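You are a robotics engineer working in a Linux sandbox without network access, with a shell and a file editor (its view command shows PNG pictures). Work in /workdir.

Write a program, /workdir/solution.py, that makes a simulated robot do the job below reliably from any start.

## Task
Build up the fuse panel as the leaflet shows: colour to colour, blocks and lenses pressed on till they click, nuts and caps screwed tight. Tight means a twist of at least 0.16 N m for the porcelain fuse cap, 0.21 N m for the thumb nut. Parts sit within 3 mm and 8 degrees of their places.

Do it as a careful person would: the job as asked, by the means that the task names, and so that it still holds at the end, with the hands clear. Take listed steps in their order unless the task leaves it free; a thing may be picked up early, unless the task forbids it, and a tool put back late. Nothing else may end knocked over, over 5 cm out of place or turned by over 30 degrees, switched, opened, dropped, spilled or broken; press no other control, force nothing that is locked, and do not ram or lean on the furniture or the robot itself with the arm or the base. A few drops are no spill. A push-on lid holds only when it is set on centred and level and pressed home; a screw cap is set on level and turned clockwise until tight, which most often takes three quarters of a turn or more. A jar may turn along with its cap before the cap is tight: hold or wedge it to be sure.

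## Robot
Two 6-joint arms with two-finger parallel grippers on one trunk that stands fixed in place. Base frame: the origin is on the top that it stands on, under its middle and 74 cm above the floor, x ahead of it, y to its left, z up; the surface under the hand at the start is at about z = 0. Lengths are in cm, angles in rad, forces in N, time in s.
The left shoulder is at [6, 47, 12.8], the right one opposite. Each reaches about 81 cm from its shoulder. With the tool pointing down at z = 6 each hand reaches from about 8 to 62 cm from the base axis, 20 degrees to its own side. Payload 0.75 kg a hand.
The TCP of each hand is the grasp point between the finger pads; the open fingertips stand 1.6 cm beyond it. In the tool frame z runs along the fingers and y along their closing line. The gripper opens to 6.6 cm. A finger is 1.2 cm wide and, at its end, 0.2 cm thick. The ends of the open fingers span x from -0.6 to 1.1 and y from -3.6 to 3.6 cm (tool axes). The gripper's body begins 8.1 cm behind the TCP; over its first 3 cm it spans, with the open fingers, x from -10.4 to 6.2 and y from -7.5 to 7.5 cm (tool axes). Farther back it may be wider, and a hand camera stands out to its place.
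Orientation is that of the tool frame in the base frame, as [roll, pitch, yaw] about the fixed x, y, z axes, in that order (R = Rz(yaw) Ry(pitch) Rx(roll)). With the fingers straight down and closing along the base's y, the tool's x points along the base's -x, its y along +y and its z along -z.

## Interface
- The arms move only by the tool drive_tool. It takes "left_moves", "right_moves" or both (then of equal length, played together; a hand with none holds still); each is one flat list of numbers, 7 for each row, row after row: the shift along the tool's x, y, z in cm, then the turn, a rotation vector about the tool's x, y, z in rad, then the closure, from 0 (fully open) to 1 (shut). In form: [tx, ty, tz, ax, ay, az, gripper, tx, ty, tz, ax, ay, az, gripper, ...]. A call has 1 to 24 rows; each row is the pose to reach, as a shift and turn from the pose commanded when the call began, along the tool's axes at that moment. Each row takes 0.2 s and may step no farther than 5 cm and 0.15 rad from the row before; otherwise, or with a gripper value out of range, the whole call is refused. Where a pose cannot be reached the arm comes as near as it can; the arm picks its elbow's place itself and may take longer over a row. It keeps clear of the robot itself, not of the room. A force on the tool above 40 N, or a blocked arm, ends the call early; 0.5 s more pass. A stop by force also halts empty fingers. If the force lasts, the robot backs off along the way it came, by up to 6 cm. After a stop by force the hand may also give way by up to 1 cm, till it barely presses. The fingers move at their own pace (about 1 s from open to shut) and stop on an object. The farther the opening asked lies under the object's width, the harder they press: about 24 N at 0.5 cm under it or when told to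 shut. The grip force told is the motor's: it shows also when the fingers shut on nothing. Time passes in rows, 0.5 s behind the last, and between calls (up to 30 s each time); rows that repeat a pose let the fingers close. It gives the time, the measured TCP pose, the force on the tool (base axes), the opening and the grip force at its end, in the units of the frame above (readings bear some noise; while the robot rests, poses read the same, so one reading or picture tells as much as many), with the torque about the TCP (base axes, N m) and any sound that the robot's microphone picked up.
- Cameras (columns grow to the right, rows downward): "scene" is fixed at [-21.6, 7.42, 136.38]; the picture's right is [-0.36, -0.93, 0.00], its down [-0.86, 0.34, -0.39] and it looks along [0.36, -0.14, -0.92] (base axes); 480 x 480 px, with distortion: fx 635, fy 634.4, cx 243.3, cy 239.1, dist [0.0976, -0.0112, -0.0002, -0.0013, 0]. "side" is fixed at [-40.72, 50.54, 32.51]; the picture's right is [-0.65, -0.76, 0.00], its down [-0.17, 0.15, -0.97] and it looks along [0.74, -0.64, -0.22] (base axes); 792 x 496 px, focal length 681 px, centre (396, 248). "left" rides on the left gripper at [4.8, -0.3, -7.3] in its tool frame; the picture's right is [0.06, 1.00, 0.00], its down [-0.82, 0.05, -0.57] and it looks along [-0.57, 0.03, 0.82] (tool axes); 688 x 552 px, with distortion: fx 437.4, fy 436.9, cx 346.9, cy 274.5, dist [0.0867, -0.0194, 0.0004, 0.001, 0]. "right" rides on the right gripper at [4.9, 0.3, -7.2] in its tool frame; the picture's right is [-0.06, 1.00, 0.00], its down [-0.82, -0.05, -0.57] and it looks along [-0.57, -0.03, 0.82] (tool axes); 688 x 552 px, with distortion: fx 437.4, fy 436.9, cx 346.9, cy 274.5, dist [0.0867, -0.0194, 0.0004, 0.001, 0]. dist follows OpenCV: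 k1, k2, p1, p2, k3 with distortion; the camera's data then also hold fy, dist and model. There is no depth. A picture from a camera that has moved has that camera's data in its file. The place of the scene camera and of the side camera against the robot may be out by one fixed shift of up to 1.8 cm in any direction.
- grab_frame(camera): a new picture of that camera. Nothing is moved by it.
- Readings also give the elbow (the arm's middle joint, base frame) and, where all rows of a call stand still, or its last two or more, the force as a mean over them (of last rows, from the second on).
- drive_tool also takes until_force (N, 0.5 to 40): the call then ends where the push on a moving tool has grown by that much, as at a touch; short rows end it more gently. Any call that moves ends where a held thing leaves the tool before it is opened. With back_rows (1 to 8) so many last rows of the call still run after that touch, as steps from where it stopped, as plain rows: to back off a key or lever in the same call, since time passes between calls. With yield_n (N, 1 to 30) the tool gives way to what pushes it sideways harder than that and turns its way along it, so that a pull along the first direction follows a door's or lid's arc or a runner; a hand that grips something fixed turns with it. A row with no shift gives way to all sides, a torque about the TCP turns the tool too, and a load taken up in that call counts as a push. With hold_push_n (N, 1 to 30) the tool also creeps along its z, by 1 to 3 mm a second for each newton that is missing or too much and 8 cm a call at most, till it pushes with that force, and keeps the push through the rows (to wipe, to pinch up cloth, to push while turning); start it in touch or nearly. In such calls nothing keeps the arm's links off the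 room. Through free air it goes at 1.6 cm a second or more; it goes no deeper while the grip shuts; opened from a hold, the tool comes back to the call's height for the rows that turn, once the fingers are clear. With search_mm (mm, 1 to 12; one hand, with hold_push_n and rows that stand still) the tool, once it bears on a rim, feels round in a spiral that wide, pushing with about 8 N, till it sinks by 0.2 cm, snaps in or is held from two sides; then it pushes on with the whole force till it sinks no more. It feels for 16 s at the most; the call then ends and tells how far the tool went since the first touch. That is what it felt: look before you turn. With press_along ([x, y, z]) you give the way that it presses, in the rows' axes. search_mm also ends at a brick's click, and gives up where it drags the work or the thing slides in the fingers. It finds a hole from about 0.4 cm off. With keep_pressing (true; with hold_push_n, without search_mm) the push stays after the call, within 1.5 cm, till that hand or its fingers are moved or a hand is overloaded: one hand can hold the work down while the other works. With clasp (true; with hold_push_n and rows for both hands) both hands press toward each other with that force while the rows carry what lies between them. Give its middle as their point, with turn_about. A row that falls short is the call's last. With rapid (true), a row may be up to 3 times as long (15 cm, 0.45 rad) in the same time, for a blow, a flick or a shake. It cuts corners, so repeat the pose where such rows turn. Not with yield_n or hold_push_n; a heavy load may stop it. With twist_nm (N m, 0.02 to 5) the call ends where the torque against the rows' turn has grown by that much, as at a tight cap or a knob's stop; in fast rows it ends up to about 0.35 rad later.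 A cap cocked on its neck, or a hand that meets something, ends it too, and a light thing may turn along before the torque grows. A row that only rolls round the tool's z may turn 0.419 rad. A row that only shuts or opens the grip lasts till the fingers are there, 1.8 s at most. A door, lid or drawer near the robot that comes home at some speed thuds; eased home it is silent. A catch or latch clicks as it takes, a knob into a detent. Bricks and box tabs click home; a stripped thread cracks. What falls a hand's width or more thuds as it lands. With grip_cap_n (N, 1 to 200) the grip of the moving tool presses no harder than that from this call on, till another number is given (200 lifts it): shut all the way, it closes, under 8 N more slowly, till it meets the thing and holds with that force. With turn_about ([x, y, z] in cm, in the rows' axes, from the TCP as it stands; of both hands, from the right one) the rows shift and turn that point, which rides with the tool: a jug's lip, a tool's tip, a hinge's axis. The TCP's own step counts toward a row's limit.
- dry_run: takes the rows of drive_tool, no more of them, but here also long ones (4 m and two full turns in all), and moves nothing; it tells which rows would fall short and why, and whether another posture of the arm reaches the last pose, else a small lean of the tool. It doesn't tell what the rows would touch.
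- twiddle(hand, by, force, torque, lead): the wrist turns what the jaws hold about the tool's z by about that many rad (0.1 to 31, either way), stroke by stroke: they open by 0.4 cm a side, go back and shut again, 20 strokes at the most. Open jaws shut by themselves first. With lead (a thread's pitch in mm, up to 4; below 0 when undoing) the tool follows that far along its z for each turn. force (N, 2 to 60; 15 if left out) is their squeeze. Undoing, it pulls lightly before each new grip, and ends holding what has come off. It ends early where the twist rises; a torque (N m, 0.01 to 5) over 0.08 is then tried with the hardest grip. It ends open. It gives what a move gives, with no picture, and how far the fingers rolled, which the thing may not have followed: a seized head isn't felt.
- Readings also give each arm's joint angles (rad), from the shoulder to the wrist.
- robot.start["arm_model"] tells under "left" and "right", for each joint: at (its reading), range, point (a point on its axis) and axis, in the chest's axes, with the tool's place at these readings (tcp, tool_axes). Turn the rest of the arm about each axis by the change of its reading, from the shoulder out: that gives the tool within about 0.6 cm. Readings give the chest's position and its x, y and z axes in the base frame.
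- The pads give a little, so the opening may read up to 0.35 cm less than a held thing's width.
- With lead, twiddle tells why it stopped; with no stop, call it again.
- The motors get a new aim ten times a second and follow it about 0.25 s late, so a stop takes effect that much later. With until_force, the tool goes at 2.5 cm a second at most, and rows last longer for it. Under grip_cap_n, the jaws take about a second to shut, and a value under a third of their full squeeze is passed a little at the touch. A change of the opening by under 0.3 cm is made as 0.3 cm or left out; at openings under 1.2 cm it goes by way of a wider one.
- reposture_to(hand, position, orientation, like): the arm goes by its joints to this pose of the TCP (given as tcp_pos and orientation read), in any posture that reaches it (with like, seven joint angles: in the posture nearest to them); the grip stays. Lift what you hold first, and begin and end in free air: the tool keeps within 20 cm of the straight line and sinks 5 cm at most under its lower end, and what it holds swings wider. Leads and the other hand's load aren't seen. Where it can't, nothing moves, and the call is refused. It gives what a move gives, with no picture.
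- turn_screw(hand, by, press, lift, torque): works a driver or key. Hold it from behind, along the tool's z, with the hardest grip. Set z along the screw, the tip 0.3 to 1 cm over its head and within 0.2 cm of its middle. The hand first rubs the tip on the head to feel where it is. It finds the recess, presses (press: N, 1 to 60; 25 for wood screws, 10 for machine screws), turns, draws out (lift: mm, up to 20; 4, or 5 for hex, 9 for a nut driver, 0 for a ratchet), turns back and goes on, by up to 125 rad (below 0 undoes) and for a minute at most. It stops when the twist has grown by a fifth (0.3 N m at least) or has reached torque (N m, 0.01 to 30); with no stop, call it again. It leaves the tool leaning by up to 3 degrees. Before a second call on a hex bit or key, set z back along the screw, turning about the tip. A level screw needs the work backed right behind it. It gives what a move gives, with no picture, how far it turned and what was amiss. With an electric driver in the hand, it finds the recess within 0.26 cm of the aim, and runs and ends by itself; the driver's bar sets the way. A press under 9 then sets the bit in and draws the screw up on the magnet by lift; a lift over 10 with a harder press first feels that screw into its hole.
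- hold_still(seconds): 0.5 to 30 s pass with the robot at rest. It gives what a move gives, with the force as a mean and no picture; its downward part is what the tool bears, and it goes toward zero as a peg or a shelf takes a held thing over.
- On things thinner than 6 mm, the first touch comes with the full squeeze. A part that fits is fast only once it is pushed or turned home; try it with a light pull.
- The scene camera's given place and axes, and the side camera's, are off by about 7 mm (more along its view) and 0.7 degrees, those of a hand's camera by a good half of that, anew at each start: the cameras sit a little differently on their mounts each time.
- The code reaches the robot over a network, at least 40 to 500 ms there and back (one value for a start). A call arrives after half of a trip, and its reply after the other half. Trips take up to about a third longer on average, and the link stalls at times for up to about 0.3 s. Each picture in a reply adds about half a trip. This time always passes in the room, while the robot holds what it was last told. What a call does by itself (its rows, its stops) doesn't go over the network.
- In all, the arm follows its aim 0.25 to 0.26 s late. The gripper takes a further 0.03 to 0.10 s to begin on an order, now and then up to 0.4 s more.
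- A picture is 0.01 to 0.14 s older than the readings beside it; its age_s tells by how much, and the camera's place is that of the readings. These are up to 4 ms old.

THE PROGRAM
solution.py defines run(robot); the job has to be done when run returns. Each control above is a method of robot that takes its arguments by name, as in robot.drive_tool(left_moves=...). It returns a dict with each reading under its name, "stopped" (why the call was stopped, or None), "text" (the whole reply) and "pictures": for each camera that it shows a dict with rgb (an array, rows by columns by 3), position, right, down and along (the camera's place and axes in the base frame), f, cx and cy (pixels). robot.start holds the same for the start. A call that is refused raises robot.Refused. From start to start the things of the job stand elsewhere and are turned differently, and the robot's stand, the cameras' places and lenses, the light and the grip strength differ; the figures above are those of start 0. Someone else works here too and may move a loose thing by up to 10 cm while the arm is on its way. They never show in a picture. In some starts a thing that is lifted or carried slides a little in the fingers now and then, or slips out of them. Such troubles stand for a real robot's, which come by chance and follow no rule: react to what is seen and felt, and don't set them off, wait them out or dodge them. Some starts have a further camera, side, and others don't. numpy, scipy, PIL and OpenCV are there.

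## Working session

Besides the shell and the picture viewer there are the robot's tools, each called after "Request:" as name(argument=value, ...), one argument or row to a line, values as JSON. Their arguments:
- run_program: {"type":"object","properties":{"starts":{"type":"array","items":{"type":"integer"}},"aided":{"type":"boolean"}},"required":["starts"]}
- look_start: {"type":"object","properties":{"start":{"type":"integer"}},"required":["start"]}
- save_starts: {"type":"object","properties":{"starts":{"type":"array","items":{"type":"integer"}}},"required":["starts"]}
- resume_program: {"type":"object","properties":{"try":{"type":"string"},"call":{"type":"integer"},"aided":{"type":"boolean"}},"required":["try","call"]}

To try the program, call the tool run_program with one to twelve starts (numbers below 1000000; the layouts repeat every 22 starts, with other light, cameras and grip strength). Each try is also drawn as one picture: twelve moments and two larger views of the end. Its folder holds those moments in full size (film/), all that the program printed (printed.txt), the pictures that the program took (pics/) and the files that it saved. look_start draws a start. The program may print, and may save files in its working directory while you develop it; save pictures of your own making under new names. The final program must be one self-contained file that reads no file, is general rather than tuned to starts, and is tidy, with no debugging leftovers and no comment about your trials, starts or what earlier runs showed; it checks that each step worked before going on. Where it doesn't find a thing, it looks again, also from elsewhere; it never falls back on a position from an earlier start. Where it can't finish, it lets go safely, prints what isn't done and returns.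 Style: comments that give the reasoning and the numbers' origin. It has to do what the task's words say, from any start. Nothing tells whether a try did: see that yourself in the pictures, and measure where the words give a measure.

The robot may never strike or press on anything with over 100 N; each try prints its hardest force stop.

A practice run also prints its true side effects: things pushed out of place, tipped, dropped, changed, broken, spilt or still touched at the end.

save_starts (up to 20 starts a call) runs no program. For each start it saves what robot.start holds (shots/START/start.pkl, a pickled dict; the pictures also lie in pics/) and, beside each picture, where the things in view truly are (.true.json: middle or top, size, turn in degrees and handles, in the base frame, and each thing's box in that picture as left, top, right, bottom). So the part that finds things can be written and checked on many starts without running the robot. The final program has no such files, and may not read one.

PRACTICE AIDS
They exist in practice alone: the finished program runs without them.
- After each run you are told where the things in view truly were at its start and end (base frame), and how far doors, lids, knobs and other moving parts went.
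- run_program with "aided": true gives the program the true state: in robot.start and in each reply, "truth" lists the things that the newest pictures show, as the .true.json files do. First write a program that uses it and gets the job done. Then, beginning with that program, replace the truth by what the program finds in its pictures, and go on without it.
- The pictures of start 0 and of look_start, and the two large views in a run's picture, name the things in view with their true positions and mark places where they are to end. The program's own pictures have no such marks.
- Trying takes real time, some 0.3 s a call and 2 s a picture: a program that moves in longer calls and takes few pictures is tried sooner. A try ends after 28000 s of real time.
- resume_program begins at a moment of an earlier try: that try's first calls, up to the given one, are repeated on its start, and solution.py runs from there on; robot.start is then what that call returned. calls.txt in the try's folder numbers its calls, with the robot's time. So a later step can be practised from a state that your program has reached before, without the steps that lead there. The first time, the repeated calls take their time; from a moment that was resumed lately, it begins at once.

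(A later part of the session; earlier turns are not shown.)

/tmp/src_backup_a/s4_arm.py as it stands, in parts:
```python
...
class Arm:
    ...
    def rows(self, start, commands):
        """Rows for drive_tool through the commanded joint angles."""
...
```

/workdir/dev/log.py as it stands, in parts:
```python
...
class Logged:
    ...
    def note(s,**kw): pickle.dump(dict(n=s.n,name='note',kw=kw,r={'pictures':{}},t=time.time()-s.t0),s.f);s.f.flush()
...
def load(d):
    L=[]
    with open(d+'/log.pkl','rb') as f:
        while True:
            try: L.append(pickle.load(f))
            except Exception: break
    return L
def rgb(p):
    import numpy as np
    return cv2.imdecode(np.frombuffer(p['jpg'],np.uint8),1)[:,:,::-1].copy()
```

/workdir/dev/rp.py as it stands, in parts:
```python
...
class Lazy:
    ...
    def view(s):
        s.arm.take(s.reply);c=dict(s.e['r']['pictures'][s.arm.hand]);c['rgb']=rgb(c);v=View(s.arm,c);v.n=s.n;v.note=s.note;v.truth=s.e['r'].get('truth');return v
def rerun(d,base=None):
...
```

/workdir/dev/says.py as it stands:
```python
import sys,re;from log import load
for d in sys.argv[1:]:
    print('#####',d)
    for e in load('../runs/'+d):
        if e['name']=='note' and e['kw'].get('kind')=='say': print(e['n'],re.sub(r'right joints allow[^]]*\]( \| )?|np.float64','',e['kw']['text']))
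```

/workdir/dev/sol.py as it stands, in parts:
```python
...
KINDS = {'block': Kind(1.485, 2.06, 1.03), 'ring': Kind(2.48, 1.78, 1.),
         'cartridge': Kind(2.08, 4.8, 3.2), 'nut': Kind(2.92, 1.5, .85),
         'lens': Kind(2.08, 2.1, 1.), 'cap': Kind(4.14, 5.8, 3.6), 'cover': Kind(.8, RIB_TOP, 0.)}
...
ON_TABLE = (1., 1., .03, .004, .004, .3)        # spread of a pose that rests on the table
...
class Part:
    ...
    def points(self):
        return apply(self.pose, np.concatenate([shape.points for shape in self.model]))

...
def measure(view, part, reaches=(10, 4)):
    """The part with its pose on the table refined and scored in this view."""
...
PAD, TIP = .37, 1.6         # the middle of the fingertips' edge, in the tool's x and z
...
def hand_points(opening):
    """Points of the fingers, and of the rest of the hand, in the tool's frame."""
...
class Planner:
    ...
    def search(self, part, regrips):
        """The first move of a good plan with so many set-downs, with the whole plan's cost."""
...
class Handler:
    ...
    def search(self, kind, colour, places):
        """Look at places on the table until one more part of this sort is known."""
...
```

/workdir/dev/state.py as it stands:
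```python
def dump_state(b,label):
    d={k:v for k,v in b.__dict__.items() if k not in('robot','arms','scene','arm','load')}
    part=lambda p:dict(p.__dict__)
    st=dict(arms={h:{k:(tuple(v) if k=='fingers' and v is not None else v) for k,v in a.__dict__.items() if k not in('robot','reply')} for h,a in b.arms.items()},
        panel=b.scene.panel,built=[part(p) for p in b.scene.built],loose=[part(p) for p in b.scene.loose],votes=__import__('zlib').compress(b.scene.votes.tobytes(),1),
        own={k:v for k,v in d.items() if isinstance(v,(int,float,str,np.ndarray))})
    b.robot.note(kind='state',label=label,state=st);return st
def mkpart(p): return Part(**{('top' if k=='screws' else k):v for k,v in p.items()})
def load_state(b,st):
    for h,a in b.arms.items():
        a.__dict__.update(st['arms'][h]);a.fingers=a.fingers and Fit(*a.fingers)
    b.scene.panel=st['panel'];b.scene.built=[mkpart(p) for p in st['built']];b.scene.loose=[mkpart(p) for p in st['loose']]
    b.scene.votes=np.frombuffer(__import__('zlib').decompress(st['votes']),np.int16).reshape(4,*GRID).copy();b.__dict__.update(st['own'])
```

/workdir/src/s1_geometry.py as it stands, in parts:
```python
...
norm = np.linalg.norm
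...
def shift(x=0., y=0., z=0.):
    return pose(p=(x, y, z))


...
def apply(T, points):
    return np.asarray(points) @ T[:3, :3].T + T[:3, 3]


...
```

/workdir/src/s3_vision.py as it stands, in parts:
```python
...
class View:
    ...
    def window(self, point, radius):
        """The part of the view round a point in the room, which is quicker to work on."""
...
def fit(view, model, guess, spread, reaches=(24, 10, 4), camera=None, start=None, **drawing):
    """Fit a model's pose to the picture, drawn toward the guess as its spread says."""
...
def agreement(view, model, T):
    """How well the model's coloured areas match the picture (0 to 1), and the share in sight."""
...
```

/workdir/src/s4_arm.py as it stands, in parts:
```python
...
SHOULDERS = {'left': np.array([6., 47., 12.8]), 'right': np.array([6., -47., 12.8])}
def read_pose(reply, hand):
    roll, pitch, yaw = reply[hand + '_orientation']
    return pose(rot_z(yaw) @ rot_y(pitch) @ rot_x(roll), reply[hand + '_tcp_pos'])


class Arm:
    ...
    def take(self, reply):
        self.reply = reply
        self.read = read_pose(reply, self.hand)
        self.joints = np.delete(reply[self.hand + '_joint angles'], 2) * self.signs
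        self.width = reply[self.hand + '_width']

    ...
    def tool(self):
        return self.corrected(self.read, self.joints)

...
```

View /workdir/v/end017.png

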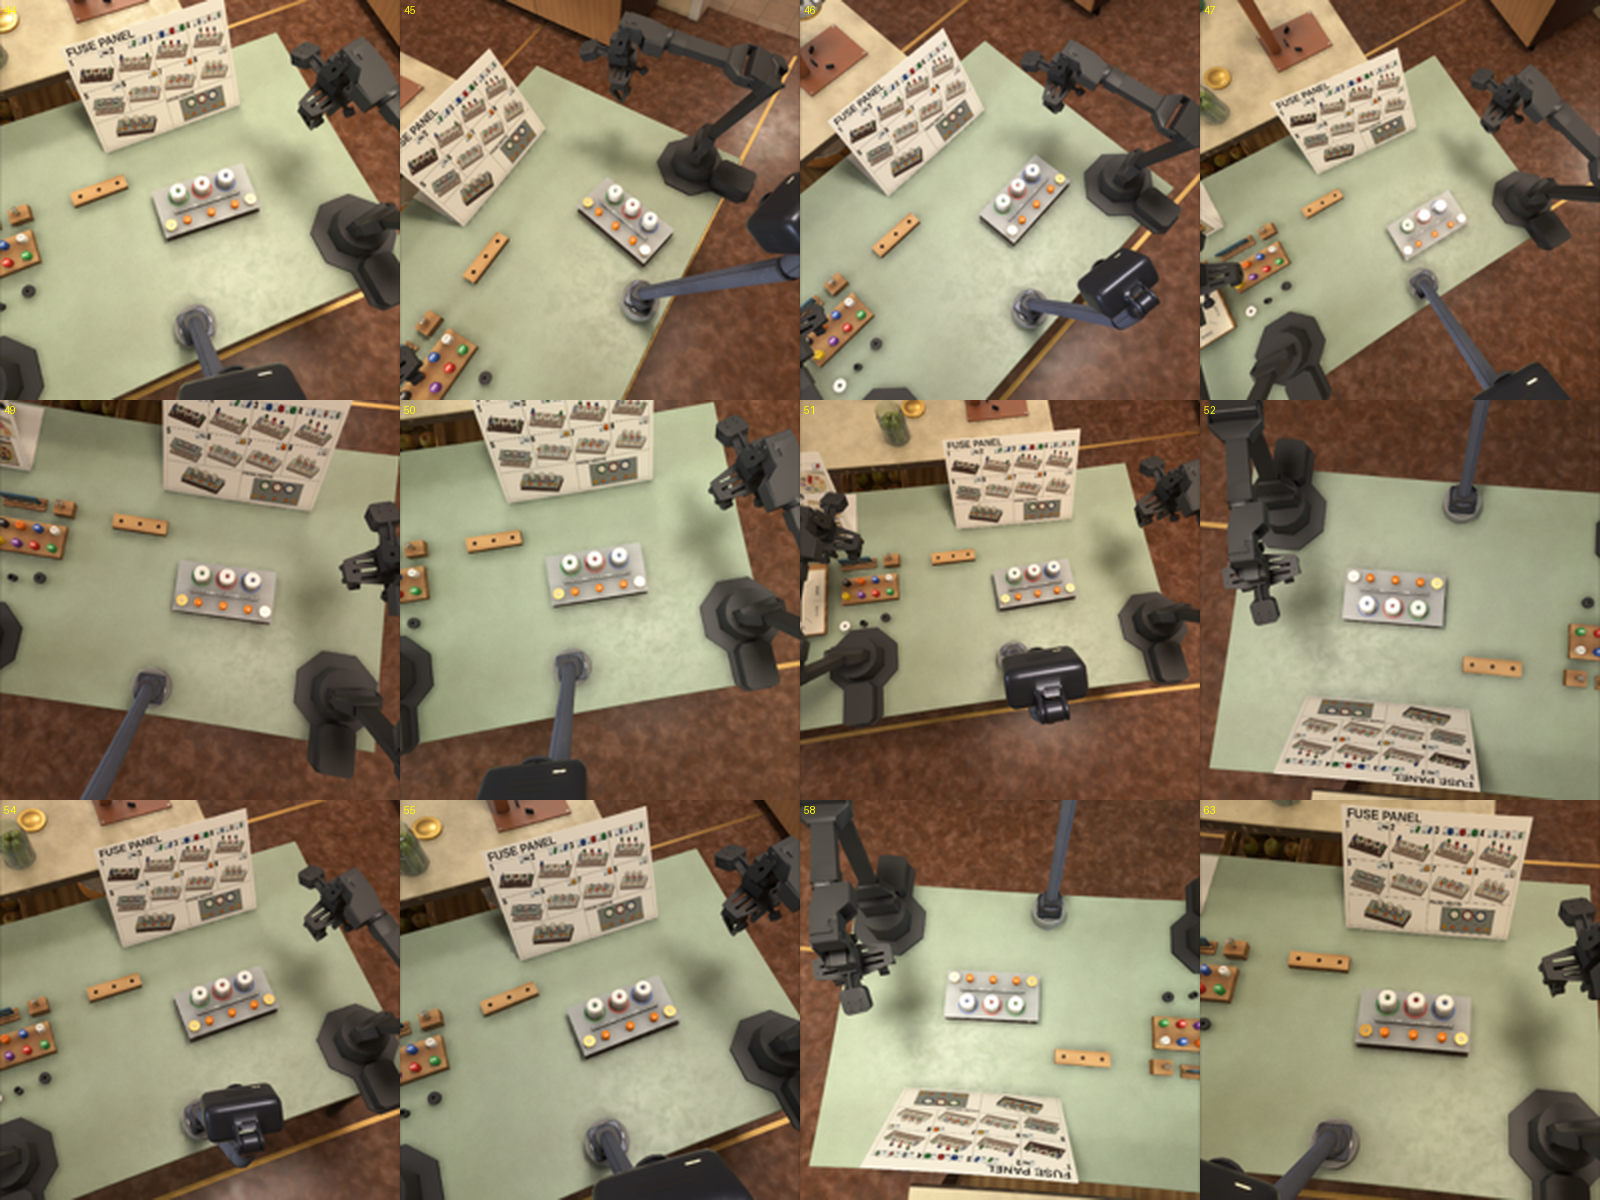

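```bash
cd /workdir/dev; python3 says.py 017_start63 | awk '$1>=440 && $1<=720' | grep -vE "stroke|hold|   (slide|settle|press|set_opening)" | cut -c1-190; echo; python3 says.py 017_start46 | awk '$1>=305 && $1<=350' | cut -c1-190
```

```text
443  refit [ 0.41 -1.19  2.13] [ 0.04 -0.46 -0.08] 0.84 w 0.86
443  picked grey cover True
443 @@ install ('cover', 'grey') call 443 t 824.4
445  refit [ 0.4  -1.19  2.13] [-0.05  0.06  0.02] 0.80 w 0.86
445  aim [-0.05 -0.18  0.03  0.01  0.05  0.22] 0.86 67
455  fasten cover False -> True
457  seated cover [-0.1  -0.01  0.05] tilt 0.6 q 0.72 True truth ('',)
457 @@ job ('nut', 'brass') call 457 t 845.5
457  choose brass nut cost 1.4 right tilt 0 None
459  inspect right brass nut [ 16.54 -34.58   0.85] 0.94 -> (array([-0.05, -0.11,  0.01]), '0.91 up 1.0 top 0.0')
460   GUARD right [ 16.52 -35.11   4.18] [ 0.84 -0.43  2.66  0.01  0.95  0.58] (row 2: the arm would meet the robot's body; short by 0.3 cm and 0.0 rad)
461   GUARD right [ 16.51 -35.11   4.16] [ 0.84 -0.43  2.66  0.01  0.95  0.58] (row 1: the arm would meet the robot's body; short by 0.6 cm and 0.017 rad)
462   GUARD right [ 16.5  -35.12   4.15] [ 0.84 -0.43  2.66  0.01  0.95  0.58] (row 1: the arm would meet the robot's body; short by 0.9 cm and 0.017 rad)
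463   GUARD right [ 16.49 -35.13   4.14] [ 0.84 -0.43  2.66  0.01  0.95  0.58] (row 1: the arm would meet the robot's body; short by 0.9 cm and 0.017 rad)
464   GUARD right [ 16.48 -35.14   4.13] [ 0.84 -0.43  2.66  0.01  0.95  0.58] (row 1: the arm would meet the robot's body; short by 0.9 cm and 0.017 rad)
464 TROUBLE the right hand does not get to its part ['build', 'fetch', 'pick', 'approach']
464  empty_hands
469  seated nut [ 0.04 -0.    0.03] tilt 0.1 q 0.06 True truth ('',)
471  seated nut [-0.09  0.12  1.06] tilt 0.4 q 0.10 False truth ('',)
474  seated nut [-0.01 -0.02  0.1 ] tilt 0.1 q 0.05 True truth ('',)
474  choose brass nut cost 3.7 right tilt 0 None
476  inspect right brass nut [ 16.49 -34.69   0.86] 0.91 -> (array([ 0.01, -0.01, -0.01]), '0.93 up 1.0 top 0.0')
478   GUARD right [ 16.21 -34.82   3.25] [ 0.86 -0.4   2.68  0.01  0.9  -0.7 ] (row 1: the arm would meet the robot's body; short by 0.3 cm and 0.0 rad)
479   GUARD right [ 16.2  -34.83   3.23] [ 0.86 -0.4   2.68  0.01  0.9  -0.7 ] (row 1: the arm would meet the robot's body; short by 0.8 cm and 0.017 rad)
480   GUARD right [ 16.2  -34.82   3.15] [ 0.86 -0.4   2.68  0.01  0.89 -0.7 ] (row 1: the arm would meet the robot's body; short by 0.7 cm and 0.0 rad)
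481   GUARD right [ 16.19 -34.83   3.14] [ 0.86 -0.4   2.68  0.01  0.89 -0.7 ] (row 1: the arm would meet the robot's body; short by 0.7 cm and 0.0 rad)
481 TROUBLE the right hand does not get to its part ['build', 'fetch', 'pick', 'approach']
481  empty_hands
486  seated nut [0.   0.   0.01] tilt 0.1 q 0.06 True truth ('',)
488  seated nut [-0.14  0.11  0.98] tilt 0.6 q 0.12 False truth ('',)
491  seated nut [0.03 0.01 0.01] tilt 0.1 q 0.04 True truth ('',)
491  salvage nut
507  stray None truth ('',)
507  choose brass nut cost 4.6 right tilt 12 [ 32.5  -47.5    0.85]
509  choose brass nut cost 4.6 right tilt 12 [ 32.5  -47.5    0.85]
511  inspect right brass nut [ 20.57 -48.95   0.85] 0.98 -> (array([-0.1 , -0.02,  0.02]), '0.95 up 1.0 top 0.0')
516  refit [0.13 0.   2.07] [-0.13 -0.23 -1.63] 0.68 w 2.88
516  picked brass nut True
518  refit [ 0.17 -0.    2.06] [ 0.39 -0.13  1.55] 0.74 w 2.88
523  inspect right brass nut [ 32.49 -47.45   0.85] 0.98 -> (array([0.05, 0.01, 0.02]), '0.97 up 1.0 top 0.0')
523  choose brass nut cost 0.0 right tilt 0 None
525  inspect right brass nut [ 32.54 -47.44   0.87] 0.97 -> (array([ 0.01, -0.01,  0.  ]), '0.94 up 1.0 top 0.0')
530  refit [0.45 0.   1.91] [-0.15 -0.52 -0.2 ] 0.71 w 2.88
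530  picked brass nut True
530 @@ install ('nut', 'brass') call 530 t 974.8
534  refit [ 0.45 -0.    1.92] [-0.05  0.15 -0.09] 0.69 w 2.88
534  aim [ 0.21 -0.52  0.62 -0.24 -0.19  0.14] 0.85 113
643    tighten True 0.41 0.25 0.23 0.27 0.18 0.22 0.15 0.23 0.12 0.13 0.09 0.05 -0.00 0.06 0.23 0.32 0.38 0.51 tips [-10.41  -3.72   4.8 ] tilt 0.4 q6 1.733 F [2.5, 1.1, 5.3] tw 0.513 w 2.71
645  fasten nut False -> True
647  seated nut [ 0.07  0.04 -0.05] tilt 0.5 q 0.71 True truth ('',)
647 @@ job ('nut', 'brass') call 647 t 1269.9
647  choose brass nut cost 5.7 right tilt 0 None
650  inspect right brass nut [ 16.5  -34.7    0.85] 0.93 -> (array([ 0.01, -0.  , -0.  ]), '0.94 up 1.0 top 0.0')
652   GUARD right [ 16.2  -34.82   3.07] [ 0.87 -0.39  2.68  0.01  0.89 -0.7 ] (row 2: the arm would meet the robot's body; short by 0.7 cm and 0.0 rad)
653   GUARD right [ 16.19 -34.83   3.06] [ 0.87 -0.39  2.68  0.01  0.89 -0.7 ] (row 1: the arm would meet the robot's body; short by 0.7 cm and 0.0 rad)
654   GUARD right [ 16.19 -34.83   3.05] [ 0.87 -0.39  2.68  0.01  0.89 -0.7 ] (row 1: the arm would meet the robot's body; short by 0.7 cm and 0.017 rad)
655   GUARD right [ 16.18 -34.84   3.04] [ 0.87 -0.39  2.68  0.01  0.89 -0.7 ] (row 1: the arm would meet the robot's body; short by 0.7 cm and 0.0 rad)
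655 TROUBLE the right hand does not get to its part ['build', 'fetch', 'pick', 'approach']
655  empty_hands
660  seated nut [-0.04 -0.01  0.26] tilt 0.1 q 0.08 True truth ('',)
662  seated nut [-0.04  0.02 -0.05] tilt 0.1 q 0.09 True truth ('',)
664  seated nut [-0.03 -0.02 -0.11] tilt 0.2 q 0.04 True truth ('',)
664  choose brass nut cost 4.5 right tilt 12 [ 30.   -35.     0.85]
667  choose brass nut cost 4.5 right tilt 12 [ 30.   -35.     0.85]
669  inspect right brass nut [ 16.51 -34.7    0.85] 0.94 -> (array([-0.04,  0.01,  0.02]), '0.90 up 1.0 top 0.0')
674  refit [ 0.19 -0.    1.99] [-0.43  0.09  0.23] 0.67 w 2.73
674  picked brass nut True
676  refit [ 0.22 -0.    1.96] [ 0.3  -0.24  0.65] 0.60 w 2.73
681  inspect right brass nut [ 30.   -34.99   0.85] 0.94 -> (array([-0.03, -0.01,  0.03]), '0.69 up 1.0 top 0.0')
681  choose brass nut cost 0.0 right tilt 0 None
683  inspect right brass nut [ 29.97 -35.     0.88] 0.69 -> (array([-0.01,  0.03, -0.01]), '0.93 up 1.0 top 0.0')
689  refit [ 0.27 -0.    1.87] [-0.12 -0.49 -0.25] 0.71 w 2.90
689  picked brass nut True
689 @@ install ('nut', 'brass') call 689 t 1335.4
691  refit [ 0.28 -0.    1.88] [ 0.06  0.01 -0.23] 0.68 w 2.83
691  aim [ 0.84 -0.3   0.76  0.11 -0.1   0.04] 0.82 310

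306  refit [0.32 0.01 2.63] [ 0.54  0.45 -0.91] 0.52 w 2.35
306  picked blue ring True
306 @@ install ('ring', 'blue') call 306 t 589.9
308  refit [0.32 0.01 2.62] [ 0.07 -0.08 -0.04] 0.57 w 2.35
308  aim [-0.2  -0.11 -0.05  0.1  -0.    0.08] 0.85 300
309    slide 0.30 {'until_force': 12} part [6.55 2.91 4.5 ] tilt 0.2 q6 -0.213 F [-0.9, -2.3, -0.6] tw 0.038 w 2.35/32 
310    settle 0.05  part [6.47 2.99 4.5 ] tilt 0.5 q6 -0.218 F [-0.1, 0.3, -0.3] tw -0.029 w 2.35/32 
311    slide 0.20 {'until_force': 8} part [6.44 2.99 3.06] tilt 0.3 q6 -0.218 F [-0.9, -0.4, 1.8] tw -0.043 w 2.35/32 
312    press 1.50 1.00  part [6.45 2.98 3.06] tilt 0.3 q6 -0.218 F [-1.6, -0.6, 4.5] tw -0.060 w 2.35/32 
313    set_opening 3.88  tips [6.18 3.19 4.08] tilt 0.8 q6 -0.218 F [0.0, 0.5, 1.3] tw 0.011 w 3.84/0 
314    slide 0.30  tips [6.29 3.13 8.17] tilt 1.1 q6 -0.222 F [-0.9, 0.1, -1.7] tw -0.040 w 3.84/0 
314  fasten ring False -> True
316  seated ring [ 0.01 -0.01 -0.  ] tilt 0.5 q 0.57 True truth ('',)
316 @@ job ('cartridge', 'green') call 316 t 608.9
316  choose green cartridge cost 0.0 right tilt 0 None
318  inspect right green cartridge [15.29  3.87  3.2 ] 0.79 -> (array([-0.04, -0.27,  0.02]), '0.85 up 1.0 top 0.0')
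323 TROUBLE the right hand does not get to its part ['build', 'fetch', 'pick', 'approach']
323  empty_hands
329  seated cartridge [-0.04 -0.04  0.38] tilt 14.0 q 0.29 False truth ('',)
333  seated cartridge [-0.02  0.1  -0.  ] tilt 6.5 q 0.17 False truth ('',)
336  seated cartridge [-0.08 -0.16  0.26] tilt 5.2 q 0.19 True truth ('',)
336  choose green cartridge cost 0.0 right tilt 0 None
338  inspect right green cartridge [15.25  3.6   3.22] 0.85 -> (array([-0.02,  0.01, -0.02]), '0.85 up 1.0 top 0.0')
346  refit [0.49 0.03 4.5 ] [-0.22 -0.98 -0.51] 0.65 w 1.94
346  picked green cartridge True
346 @@ install ('cartridge', 'green') call 346 t 668.9
348  refit [0.48 0.04 4.54] [-0.08  0.38  0.09] 0.56 w 1.94
348  aim [-0.05  0.15  0.19 -0.16  0.11  0.02] 0.78 264
349    slide 0.30 {'until_force': 12} part [-6.38  2.73  5.31] tilt 0.2 q6 0.159 F [-2.6, -3.7, -1.2] tw -0.000 w 1.94/32 
350    slide  part [-6.77  3.01  5.16] tilt 0.2 q6 0.159 F [-1.5, -3.2, -0.5] tw 0.020 w 1.94/32 
```

```bash
cd /workdir/dev; python3 says.py 017_start58 | awk '$1>=775 && $1<=1050' | grep -vE "stroke|hold|   (slide|settle|press|set_opening)" | cut -c1-190; cat m4.py rp.py
```

```text
778  inspect right white cap [17.46  5.08  3.59] 0.74 -> (array([-0.26, -0.06,  0.02]), '0.87 up 1.0 top 0.0')
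786  refit [0.41 0.01 4.99] [-0.24 -0.38 -0.68] 0.65 w 4.07
786  picked white cap True
786 @@ install ('cap', 'white') call 786 t 1889.4
789  refit [0.43 0.02 4.99] [0.17 0.02 0.14] 0.66 w 4.07
789  aim [ 0.04 -0.7   0.24 -0.11  0.06  0.08] 0.81 306
838    tighten True 0.36 0.22 0.36 0.36 tips [-6.74  3.11  6.81] tilt 0.3 q6 -0.445 F [-0.6, -2.1, -0.2] tw 0.363 w 4.10/33 
840  fasten cap False -> True
842  seated cap [0.14 0.08 0.06] tilt 0.9 q 0.80 True truth ('',)
842 @@ job ('cap', 'white') call 842 t 2057.3
842  choose white cap cost 6.2 left tilt 40 [17.5  5.   3.6]
847  choose white cap cost 6.2 left tilt 40 [17.5  5.   3.6]
849  choose white cap cost 6.2 left tilt 40 [17.5  5.   3.6]
852  inspect left white cap [33.7  11.02  2.07] 0.95 -> None
852  search cap white [33.7  11.02]
855  picked white cap False
855  choose white cap cost 8.3 left tilt 40 [17.5  5.   3.6]
857  inspect left white cap [33.84 10.84  2.05] 0.94 -> None
857  search cap white [33.84 10.84]
861  picked white cap False
861  choose white cap cost 10.2 left tilt 40 [17.5  5.   3.6]
864  inspect left white cap [33.82 10.79  2.09] 0.93 -> None
864  search cap white [33.82 10.79]
868  picked white cap False
868  choose white cap cost 10.9 left tilt 12 [12.5   5.    2.07]
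870  choose white cap cost 10.9 left tilt 12 [12.5   5.    2.07]
872  inspect left white cap [7.46 7.25 2.07] 0.94 -> (array([ 0.03, -0.04,  0.04]), '0.95 up 0.0 top 0.0')
873 TROUBLE something is in the way of the left hand ['build', 'fetch', 'pick', 'approach']
873  empty_hands
879  seated cap [ 0.02 -0.03 -0.16] tilt 0.7 q 0.19 True truth ('',)
881  seated cap [ 0.04  0.08 -0.03] tilt 1.1 q 0.19 True truth ('',)
883  seated cap [0.03 0.01 0.35] tilt 0.8 q 0.15 False truth ('',)
883  choose white cap cost 11.2 left tilt 24 [12.5   5.    2.08]
887  choose white cap cost 11.2 left tilt 24 [12.5   5.    2.08]
889  choose white cap cost 11.2 left tilt 24 [12.5   5.    2.08]
891  inspect left white cap [7.5  7.21 2.12] 0.95 -> None
891  search cap white [7.5  7.21]
893  picked white cap False
893  choose white cap cost 9.7 left tilt 0 [17.5   5.    2.07]
896  inspect left white cap [33.87 10.78  2.09] 0.94 -> (array([-0.01, -0.05, -0.01]), '0.97 up 0.0 top 0.0')
901  refit [-3.3  -0.02  0.57] [-0.01  0.1   0.48] 0.67 w 4.07
901  picked white cap True
905  refit [-3.3  -0.01  0.57] [ 0.01 -0.02 -0.02] 0.67 w 4.07
910  inspect left white cap [17.44  4.88  2.07] 0.94 -> (array([-0.15,  0.17, -0.01]), '0.97 up 0.0 top 0.0')
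910  choose white cap cost 4.3 left tilt 35 [15.    2.5   3.61]
913  choose white cap cost 4.3 left tilt 35 [15.    2.5   3.61]
915  inspect left white cap [17.28  5.05  2.06] 0.97 -> (array([-0.07, -0.03,  0.05]), '0.97 up 0.0 top 0.0')
920  refit [ 3.22 -0.02  2.69] [-0.32 -0.01 -0.17] 0.67 w 4.03
920  picked white cap True
923  refit [ 3.23 -0.02  2.68] [ 0.09 -0.06  0.22] 0.59 w 4.03
928  inspect left white cap [15.01  2.51  3.61] 0.97 -> (array([ 0.03, -0.01,  0.  ]), '0.90 up 1.0 top 0.0')
928  choose white cap cost 0.0 right tilt 0 None
932  inspect right white cap [15.03  2.5   3.61] 0.90 -> (array([-0.3 , -0.05,  0.03]), '0.87 up 1.0 top 0.0')
938  refit [0.42 0.03 5.03] [ 1.34 -0.61 -0.94] 0.62 w 4.03
938  picked white cap True
938 @@ install ('cap', 'white') call 938 t 2316.0
940  refit [0.42 0.03 5.03] [ 0.06 -0.04  0.01] 0.68 w 4.03
940  aim [-0.5  -0.53 -0.02 -0.12  0.03  0.09] 0.82 285
985    tighten True 0.41 0.19 0.19 0.39 0.42 tips [-0.38  3.59  6.72] tilt 1.6 q6 0.264 F [0.4, -1.6, -0.4] tw 0.423 w 3.99/29 
987  fasten cap False -> True
989  seated cap [0.06 0.07 0.08] tilt 1.1 q 0.79 True truth ('',)
989 @@ job ('cap', 'white') call 989 t 2475.0
989  choose white cap cost 13.7 left tilt 36 [15.    5.    2.07]
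993  choose white cap cost 13.7 left tilt 36 [15.    5.    2.07]
995  choose white cap cost 13.7 left tilt 36 [15.    5.    2.07]
997  inspect left white cap [5.3  6.83 2.09] 0.94 -> (array([-0.  , -0.  ,  0.07]), '0.95 up 0.0 top 0.0')
999 TROUBLE something is in the way of the left hand ['build', 'fetch', 'pick', 'approach']
999  empty_hands
1005  seated cap [ 0.1  -0.   -0.32] tilt 0.1 q 0.20 True truth ('',)
1007  seated cap [0.02 0.12 0.31] tilt 2.1 q 0.22 False truth ('',)
1009  seated cap [-0.04 -0.08 -0.1 ] tilt 0.9 q 0.25 True truth ('',)
1009  choose white cap cost 13.8 left tilt 48 [12.5   7.5   2.08]
1012  choose white cap cost 8.2 right tilt 0 [12.5   2.5   2.07]
1016  choose white cap cost 8.2 right tilt 0 [12.5   2.5   2.07]
1018  inspect right white cap [12.47  6.21  2.08] 0.94 -> (array([-0.1 , -0.09,  0.01]), '0.94 up 0.0 top 0.0')
1024  refit [ 3.88 -0.03  0.46] [-0.1   0.51 -0.3 ] 0.61 w 3.99
1024  picked white cap True
1027  refit [ 3.88 -0.02  0.48] [-0.02  0.18 -0.17] 0.51 w 3.99
1032  inspect right white cap [12.53  2.5   2.07] 0.94 -> (array([-0.01,  0.15,  0.05]), '0.94 up 0.0 top 0.0')
1032  choose white cap cost 4.1 left tilt 40 [12.5   2.5   3.61]
1035  choose white cap cost 4.1 left tilt 40 [12.5   2.5   3.61]
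1037  inspect left white cap [12.52  2.65  2.12] 0.94 -> (array([ 0.27,  0.04, -0.03]), '0.85 up 0.0 top 0.0')
1045  refit [-2.47 -0.02  2.83] [0.95 1.01 0.09] 0.60 w 3.99
1045  picked white cap True
1049  refit [-2.46 -0.01  2.84] [0.1  0.06 0.12] 0.60 w 3.99
from rp import *
def at(d,call):
    L=load('../runs/'+d);b=Builder(Fake(L))
    e=[e for e in L if e['name']=='note' and e['kw'].get('kind')=='state' and e['n']<=call][-1]
    load_state(b,e['kw']['state'])
    r=[x for x in L if x['n']<=e['n'] and 'left_width' in x['r']][-1]['r']
    for a in b.arms.values(): a.take(r)
    return b,L
def show(b,T,name='t.png',extra=[]):
    h=np.maximum(T.known,0);u=b.scene.unknown_heights()
    im=np.dstack([np.clip(h*25,0,255),np.clip(h*12,0,255),np.clip(u*25,0,255)]).astype(np.uint8)
    for p in extra: im[cells(p)]=(0,255,0)
    cv2.imwrite('../v/'+name,cv2.resize(im[::-1,::-1],None,fx=1.6,fy=1.6,interpolation=cv2.INTER_NEAREST))
if __name__=='__main__':
    b,L=at('012_start9',900)
    print([(str(p),p.waist,p.pose[:3,2],round(p.score,2)) for p in b.scene.loose],b.scene.panel[:3,3],yaw_of(b.scene.panel))
    p=b.candidates('cap','white')[0];P=Planner(b.scene,b.arms,p);show(b,P.terrain,extra=[p.points])
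    print(P.picks(p))
    for arm,heading,turn in product((P.left,P.right),closing_headings(p),(0,QUARTER,-QUARTER)):
        turning = rot(-turn * attitude(heading)[:, 1])
        if turn and (turning @ p.pose[:3, 2])[2] < p.pose[2, 2] + .5: continue
        for tilt in (-np.sign(turn) * np.radians([35, 45, 55]) if turn else np.radians([0, 20, -20, 35, -35])):
            R=attitude(heading,tilt);tool=pose(R,p.waist-R@[PAD,0,TIP-.8]);q=inverse(arm.shoulder,tool)
            f,bd=arm_points(arm,q,6.) if q is not None else (None,None)
            print(arm.hand,round(np.degrees(heading)),round(turn,1),round(np.degrees(tilt)),q,q is not None and ('%.2f %.2f %.2f'%(arm.leeway(q).min(),sunk(f,P.terrain.close),sunk(bd,P.terrain.near))))
from data import *
import pickle,zlib
exec(open('state.py').read())
class Lazy:
    def __init__(s,arm,e,reply,note): s.arm,s.e,s.reply,s.note,s.n=arm,e,reply,note,e['n']
    def view(s):
        s.arm.take(s.reply);c=dict(s.e['r']['pictures'][s.arm.hand]);c['rgb']=rgb(c);v=View(s.arm,c);v.n=s.n;v.note=s.note;v.truth=s.e['r'].get('truth');return v
def rerun(d,base=None):
    L=load('../runs/'+d);b=Handler(Fake(L));V=[];note={};reply=L[0]['r']
    states=[e['kw']['state'] for e in (load('../runs/'+base) if base else L) if e['name']=='note' and e['kw'].get('kind')=='state']
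    if states: load_state(b,states[0])
    for e in L[1:]:
        if 'left_width' in e['r']: reply=e['r']
        if e['name']=='note' and e['kw'].get('kind')!='say': note=e['kw']
        if e['name']=='grab_frame': V.append(Lazy(b.arms[e['kw']['camera']],e,reply,note));note={}
    return L,b,V,states
def held_overlay(v,held,half=2.6,out=260,**kw):
    return overlay(v,in_air(held.model),v.tool@held.pose,apply(v.tool@held.pose,[0,0,KINDS[held.kind].height/2]),half,out,**kw)
def recal(b,d):
    c,P=pickle.load(open(f'/tmp/cal_{d}.pkl','rb'))
    for h,a in b.arms.items(): a.offset,a.flex,a.mount=c[h]
    b.scene.panel=P
def noted(d,kind,base=None):
    """(view, note) for notes that follow their picture"""
    L,b,V,S=rerun(d,base);byn={lz.n:lz for lz in V};last=None
    for e in L:
        if e['name']=='grab_frame': last=byn[e['n']]
        if e['name']=='note' and e['kw'].get('kind')==kind: yield last,e['kw'],b
```

```bash
cd /workdir/dev; cat > z1.py <<'EOF'
from m4 import *
import re,sys
def calls(d,a,z):
    L,b,V,S=rerun(d)
    for e in L:
        if a<=e['n']<=z and e['name']=='drive_tool':
            h='left' if 'left_moves' in e['kw'] else 'right';arm=b.arms[h];arm.take(e['r']);rows=np.reshape(e['kw'][h+'_moves'],(-1,7))
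            print(e['n'],h,len(rows),rows[-1],{k:v for k,v in e['kw'].items() if 'moves' not in k},'tips',apply(arm.tool,TIP*Z),'q',arm.joints,'F',e['r'][h+'_force'],'w',arm.width,(e['r']['stopped'] or '')[:150],e['r'].get('heard') or '')
        elif a<=e['n']<=z and e['name']=='grab_frame': print(e['n'],'frame')
if __name__=='__main__': calls(sys.argv[1],int(sys.argv[2]),int(sys.argv[3]))
EOF
python3 z1.py 017_start46 317 324; python3 z1.py 017_start46 337 345; python3 z1.py 017_start58 871 874;python3 z1.py 017_start58 996 1000
```

```text
317 right 13 [-33.29  11.14  -0.36   0.    -0.02   0.26   0.41] {} tips [15.36  4.08  6.86] q [ 1.4   0.63  1.11 -0.03  1.4   0.1 ] F [-1.0, -5.9, 0.1] w 3.84  
318 frame
319 right 5 [ 0.19 -0.11  2.74 -0.01 -0.    0.01  0.41] {'until_force': 14} tips [15.53  4.22  4.3 ] q [ 1.39  0.65  1.16 -0.02  1.32  0.12] F [0.3, 0.1, 1.0] w 3.84  
320 right 5 [ 0.37  0.12  1.62 -0.    0.01 -0.01  0.41] {'until_force': 14} tips [15.38  3.85  2.67] q [ 1.39  0.66  1.19 -0.02  1.29  0.1 ] F [0.0, 3.0, 0.8] w 3.84  
321 right 3 [-0.03  0.03 -0.06 -0.   -0.    0.    0.41] {} tips [15.33  3.81  2.58] q [ 1.39  0.66  1.19 -0.02  1.29  0.1 ] F [0.7, -0.4, 0.7] w 3.84  
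322 right 3 [-0.09  0.   -0.19 -0.   -0.01 -0.    0.41] {} tips [15.38  3.98  2.54] q [ 1.39  0.66  1.19 -0.02  1.28  0.1 ] F [0.9, 5.3, 0.0] w 3.84  
323 right 3 [-0.02  0.   -0.26 -0.   -0.    0.    0.41] {} tips [15.34  3.75  2.32] q [ 1.39  0.66  1.2  -0.02  1.28  0.1 ] F [0.9, 5.0, -0.7] w 3.84  
324 right 14 [ 31.2  -12.66 -15.37   0.01   0.01   0.35   0.41] {} tips [ 18.79 -29.83  18.38] q [ 0.92 -0.48  2.12 -0.    1.49 -0.03] F [-0.6, 1.4, 0.6] w 3.84  
337 right 21 [16.19 16.48  3.51 -0.01 -0.   -2.1   0.41] {} tips [15.04  3.98  7.  ] q [ 1.4   0.62  1.11 -0.02  1.4  -0.42] F [0.1, 0.7, 1.1] w 3.84  
338 frame
339 right 5 [ 0.14 -0.13  2.89 -0.   -0.    0.01  0.41] {'until_force': 14} tips [15.33  3.95  4.23] q [ 1.4   0.64  1.18 -0.02  1.31 -0.41] F [0.1, -0.5, -0.3] w 3.84  
340 right 5 [-0.06  0.16  1.09 -0.    0.   -0.    0.41] {'until_force': 14} tips [15.23  3.76  3.  ] q [ 1.4   0.65  1.2  -0.02  1.29 -0.41] F [-0.8, -6.3, 0.5] w 3.84  
341 right 3 [-0.16 -0.1  -0.09 -0.   -0.01  0.    0.41] {} tips [15.23  4.16  2.99] q [ 1.4   0.65  1.2  -0.02  1.28 -0.42] F [1.0, 4.0, 1.4] w 3.84  
342 right 3 [ 0.12  0.07 -0.01 -0.    0.01  0.    0.41] {} tips [15.16  3.79  3.  ] q [ 1.4   0.65  1.2  -0.02  1.29 -0.42] F [-1.9, -7.6, -0.2] w 3.84  
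343 right 3 [-0.11 -0.05 -0.01  0.   -0.01  0.    0.41] {} tips [15.11  3.98  3.01] q [ 1.4   0.65  1.2  -0.01  1.29 -0.42] F [-1.9, -3.2, -0.3] w 3.84  
344 right 1 [0. 0. 0. 0. 0. 0. 1.] {} tips [15.17  4.1   3.  ] q [ 1.4   0.65  1.2  -0.01  1.28 -0.42] F [0.3, 0.0, 0.9] w 1.94  
345 right 5 [ 0.03  0.06 -3.63  0.    0.01  0.    1.  ] {} tips [15.23  3.82  5.78] q [ 1.4   0.63  1.14 -0.02  1.38 -0.41] F [-0.6, -1.0, -2.7] w 1.94  
871 left 17 [-3.68 -4.92 12.53  0.18  0.17 -1.51  0.  ] {} tips [8.74 7.26 5.86] q [-1.37  0.23  1.81 -0.24  1.15 -1.4 ] F [0.0, -0.5, 0.8] w 6.57  
872 frame
873 left 6 [ 0.03  0.01  3.7  -0.01  0.01  0.01  0.  ] {'until_force': 14} tips [8.2  6.38 3.5 ] q [-1.38  0.27  1.85 -0.27  1.04 -1.37] F [-0.2, 0.5, 2.2] w 6.61 stopped in row 6 (left hand): the force on the tool changed by as much as was asked; the commanded pose now lies on the row's line, as far along as th 
874 left 17 [-18.98  31.76 -26.14  -0.06  -0.19   0.45   0.  ] {} tips [29.88 42.15 24.05] q [-0.16 -0.38  1.86 -0.03  1.71  0.15] F [1.2, 0.6, 1.1] w 6.57  
996 left 16 [ -5.47 -11.16  12.8    0.44   0.52  -1.27   0.  ] {} tips [8.31 7.28 5.57] q [-1.18  0.33  1.8  -0.65  1.29 -0.99] F [-1.1, 2.9, -0.5] w 6.61  
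997 frame
998 left 6 [-0.06 -0.19  4.32  0.01 -0.   -0.01  0.  ] {'until_force': 14} tips [6.58 6.18 3.08] q [-1.22  0.37  1.85 -0.71  1.17 -0.97] F [4.4, -1.2, 9.7] w 6.61  
999 left 6 [ 0.    0.78  2.4  -0.04 -0.    0.    0.  ] {'until_force': 14} tips [6.5  5.56 2.83] q [-1.22  0.37  1.85 -0.74  1.15 -0.95] F [1.0, 0.5, 2.1] w 6.61 stopped in row 5 (left hand): the force on the tool changed by as much as was asked; the commanded pose now lies on the row's line, as far along as th 
1000 left 17 [ -6.44  31.18 -34.43  -0.2   -0.61   0.44   0.  ] {} tips [29.91 42.09 24.31] q [-0.17 -0.38  1.85 -0.03  1.71  0.15] F [0.0, 0.4, -0.4] w 6.61  
```

```bash
cd /workdir/dev; cat > z2.py <<'EOF'
from m4 import *
import sys
L,b,V,S=rerun(sys.argv[1]);ns=list(map(int,sys.argv[2:]));ims=[]
for lz in V:
    if lz.n in ns:
        v=lz.view();im=np.ascontiguousarray(v.rgb[:,:,::-1]);cv2.putText(im,str(lz.n),(5,25),0,.8,(0,255,255),2);ims.append(cv2.resize(im,None,fx=.6,fy=.6,interpolation=cv2.INTER_AREA))
while len(ims)%4: ims.append(0*ims[0])
cv2.imwrite('../v/z2.png',np.vstack([np.hstack(ims[i:i+4]) for i in range(0,len(ims),4)]))
EOF
python3 z2.py 017_start58 852 857 864 872 889 891 893 997 1012 1018 995 896
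```

```text
(no output)
```

View /workdir/v/z2.png

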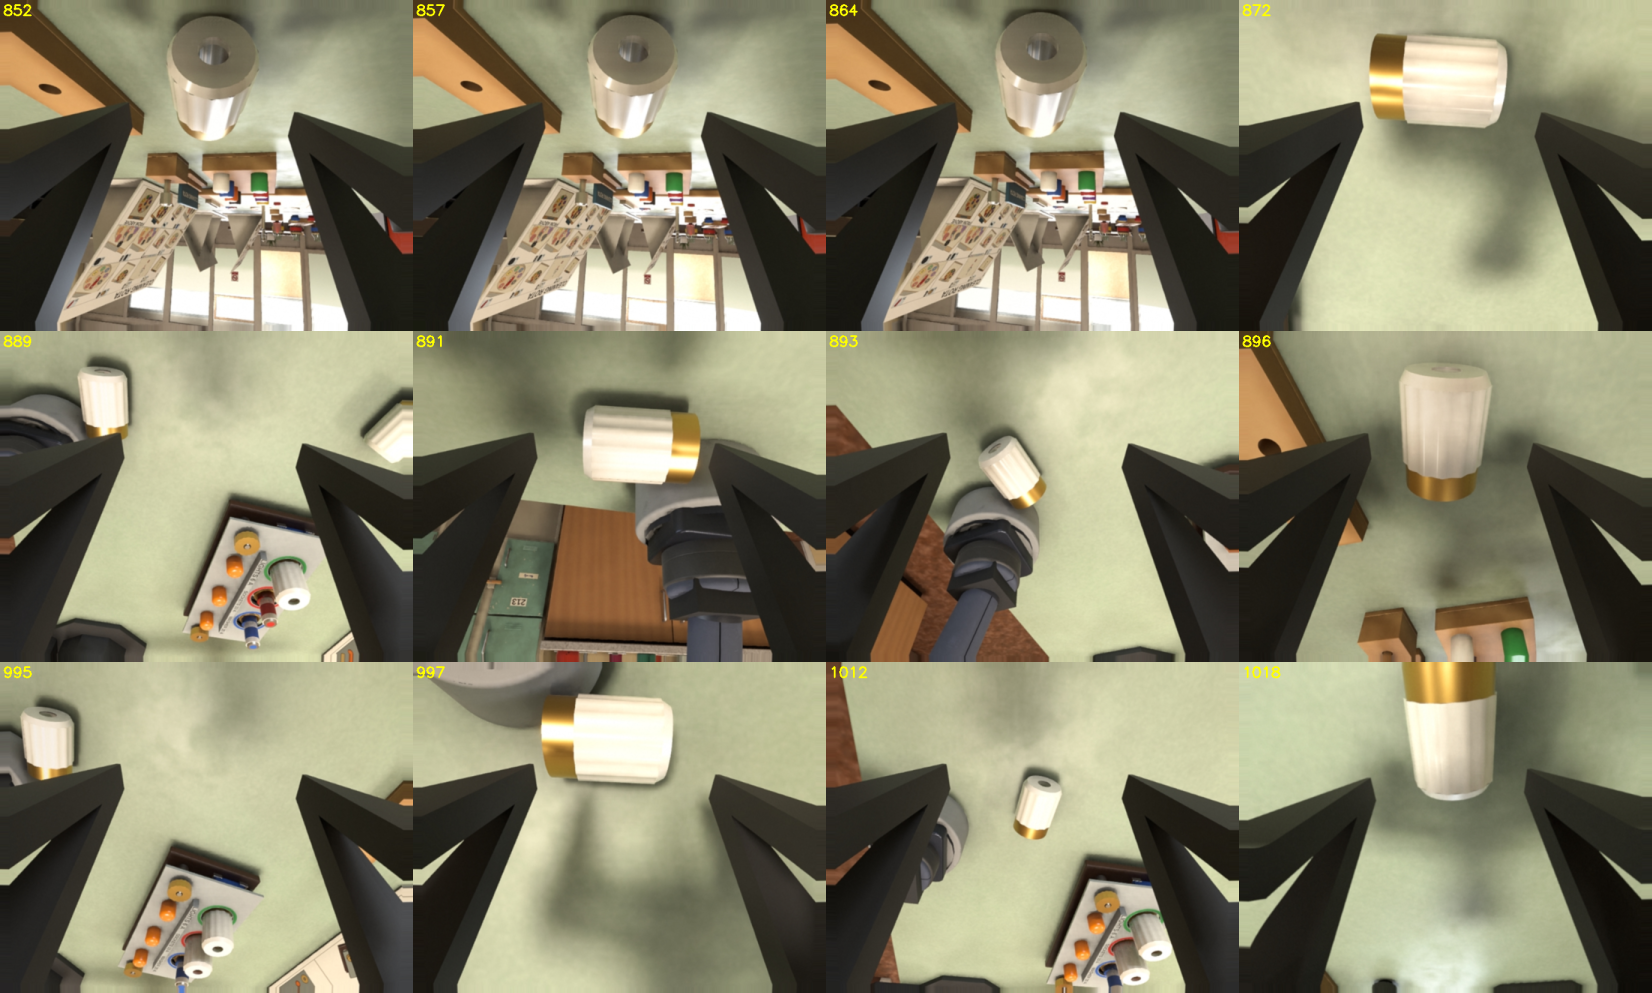

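```bash
cd /workdir/dev; ls ../runs/*/log.pkl | wc -l; cat > z3.py <<'EOF'
from m4 import *
import glob,re
for f in sorted(glob.glob('../runs/01[1-7]*/log.pkl')):
    d=f.split('/')[2];L=load('../runs/'+d);last=None
    for e in L:
        t=e['r'].get('text') or ''
        if e['name']=='drive_tool' and 'would meet' in t:
            h='left' if 'left_moves' in e['kw'] else 'right';T=read_pose(e['r'],h)
            if last is None or e['n']>last+6:
                f_,bd=hand_points(round(e['r'][h+'_width'],1));P=apply(T,bd);r=norm((P-SHOULDERS[h])[:,:2],axis=1);k=np.argmin(np.hypot(r,P[:,2]-5.45))
                print(d,e['n'],h,T[:3,3],'nearest r,z',round(r[k],1),round(P[k,2],1),'dome %.1f'%np.hypot(r[k],P[k,2]-5.45),bd[k],re.search(r'\(row.*?\)',t)[0][:90])
            last=e['n']
EOF
python3 z3.py
```

```text
46
011_start1 567 right [  5.15 -11.03   7.01] nearest r,z 28.4 14.8 dome 29.9 [ 3.2  7.7 -8. ] (row 15: the arm would meet the robot's body; short by 0.0 cm and 0.087 rad)
017_start63 460 right [ 16.52 -35.11   4.18] nearest r,z 10.9 8.6 dome 11.4 [ 2.6 -6.7 -4.2] (row 2: the arm would meet the robot's body; short by 0.3 cm and 0.0 rad)
017_start63 478 right [ 16.21 -34.82   3.25] nearest r,z 10.4 7.7 dome 10.6 [ 2.6  6.7 -4.2] (row 1: the arm would meet the robot's body; short by 0.3 cm and 0.0 rad)
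017_start63 652 right [ 16.2  -34.82   3.07] nearest r,z 10.5 7.5 dome 10.7 [ 2.6   6.65 -4.2 ] (row 2: the arm would meet the robot's body; short by 0.7 cm and 0.0 rad)
```

```bash
cd /workdir/dev; cat > z4.py <<'EOF'
from m4 import *
import glob,sys
# all inspections of the last batch: edge quality, colour agreement, and score
out=[]
for f in sorted(glob.glob('../runs/017*/log.pkl')):
    d=f.split('/')[2];L,b,V,S=rerun(d)
    for lz in V:
        if lz.note.get('kind')=='inspect':
            p=mkpart(lz.note['part'])
            if p.kind=='cover': continue
            v=lz.view();w=v.window(p.waist,KINDS[p.kind].height/2+2.6);guess=shift(z=-p.points[:,2].min())@p.pose
            ft=fit(w,p.model,guess,ON_TABLE,(24,10,4),spacing=4);m,s=agreement(w,p.model,ft.pose);r=measure(v,p,(24,10,4))
            out.append((r.score,d,lz.n,str(p),p.upright,ft.quality,m,s,norm((r.waist-p.waist)[:2]),np.degrees(np.arccos(-v.tool[2,2]))))
print(len(out))
for o in sorted(out)[:32]: print('%.2f %s %d %s up=%s q %.2f match %.2f sight %.2f moved %.2f tilt %.0f'%o)
EOF
python3 z4.py
```

```text
386
0.00 017_start50 256 red ring up=True q 0.01 match 0.00 sight 1.00 moved 0.21 tilt 0
0.00 017_start54 165 green block up=False q 0.00 match 0.00 sight 1.00 moved 0.06 tilt 35
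0.27 017_start58 891 white cap up=False q 0.13 match 0.40 sight 1.00 moved 0.30 tilt 24
0.38 017_start55 467 blue cartridge up=False q 0.16 match 0.61 sight 1.00 moved 0.46 tilt 0
0.50 017_start52 789 white cap up=True q 0.60 match 0.29 sight 0.94 moved 0.07 tilt 55
0.50 017_start49 887 white cap up=True q 0.35 match 0.50 sight 0.96 moved 0.09 tilt 55
0.52 017_start52 972 white cap up=True q 0.59 match 0.31 sight 0.96 moved 0.04 tilt 55
0.57 017_start49 868 white cap up=False q 0.35 match 0.64 sight 1.00 moved 0.11 tilt 40
0.59 017_start52 187 green block up=False q 0.28 match 0.86 sight 1.00 moved 0.50 tilt 45
0.60 017_start46 733 orange lens up=False q 0.74 match 0.36 sight 1.00 moved 0.46 tilt 40
0.62 017_start55 949 white cap up=True q 0.67 match 0.40 sight 0.94 moved 0.08 tilt 55
0.63 017_start46 133 blue block up=False q 0.38 match 0.72 sight 1.00 moved 0.06 tilt 1
0.63 017_start45 1003 white cap up=True q 0.80 match 0.40 sight 0.90 moved 0.06 tilt 55
0.63 017_start58 852 white cap up=False q 0.41 match 0.69 sight 1.00 moved 0.25 tilt 40
0.64 017_start58 857 white cap up=False q 0.41 match 0.69 sight 1.00 moved 0.08 tilt 40
0.64 017_start52 372 red cartridge up=True q 0.49 match 0.58 sight 1.00 moved 0.43 tilt 1
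0.64 017_start58 864 white cap up=False q 0.41 match 0.70 sight 1.00 moved 0.07 tilt 40
0.64 017_start58 392 red cartridge up=True q 0.57 match 0.51 sight 1.00 moved 0.10 tilt 1
0.66 017_start58 327 green cartridge up=True q 0.52 match 0.58 sight 1.00 moved 0.25 tilt 24
0.68 017_start55 402 red cartridge up=True q 0.57 match 0.57 sight 1.00 moved 0.12 tilt 1
0.68 017_start52 180 green block up=True q 0.40 match 0.83 sight 1.00 moved 0.54 tilt 55
0.69 017_start45 351 red cartridge up=True q 0.54 match 0.61 sight 1.00 moved 0.31 tilt 0
0.70 017_start63 681 brass nut up=True q 0.75 match 0.48 sight 1.00 moved 0.03 tilt 12
0.71 017_start52 379 red cartridge up=True q 0.51 match 0.69 sight 1.00 moved 0.12 tilt 2
0.71 017_start45 759 orange lens up=True q 0.42 match 0.84 sight 1.00 moved 0.13 tilt 1
0.73 017_start49 340 red cartridge up=True q 0.57 match 0.65 sight 1.00 moved 0.25 tilt 0
0.73 017_start45 785 orange lens up=True q 0.45 match 0.83 sight 1.00 moved 0.07 tilt 0
0.73 017_start45 364 red cartridge up=True q 0.59 match 0.64 sight 1.00 moved 0.07 tilt 0
0.73 017_start58 774 white cap up=True q 0.69 match 0.55 sight 0.90 moved 0.04 tilt 55
0.73 017_start52 691 orange lens up=True q 0.51 match 0.74 sight 1.00 moved 0.12 tilt 1
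0.74 017_start52 893 white cap up=True q 0.70 match 0.54 sight 0.94 moved 0.02 tilt 56
0.74 017_start49 352 red cartridge up=True q 0.58 match 0.66 sight 1.00 moved 0.04 tilt 0
```

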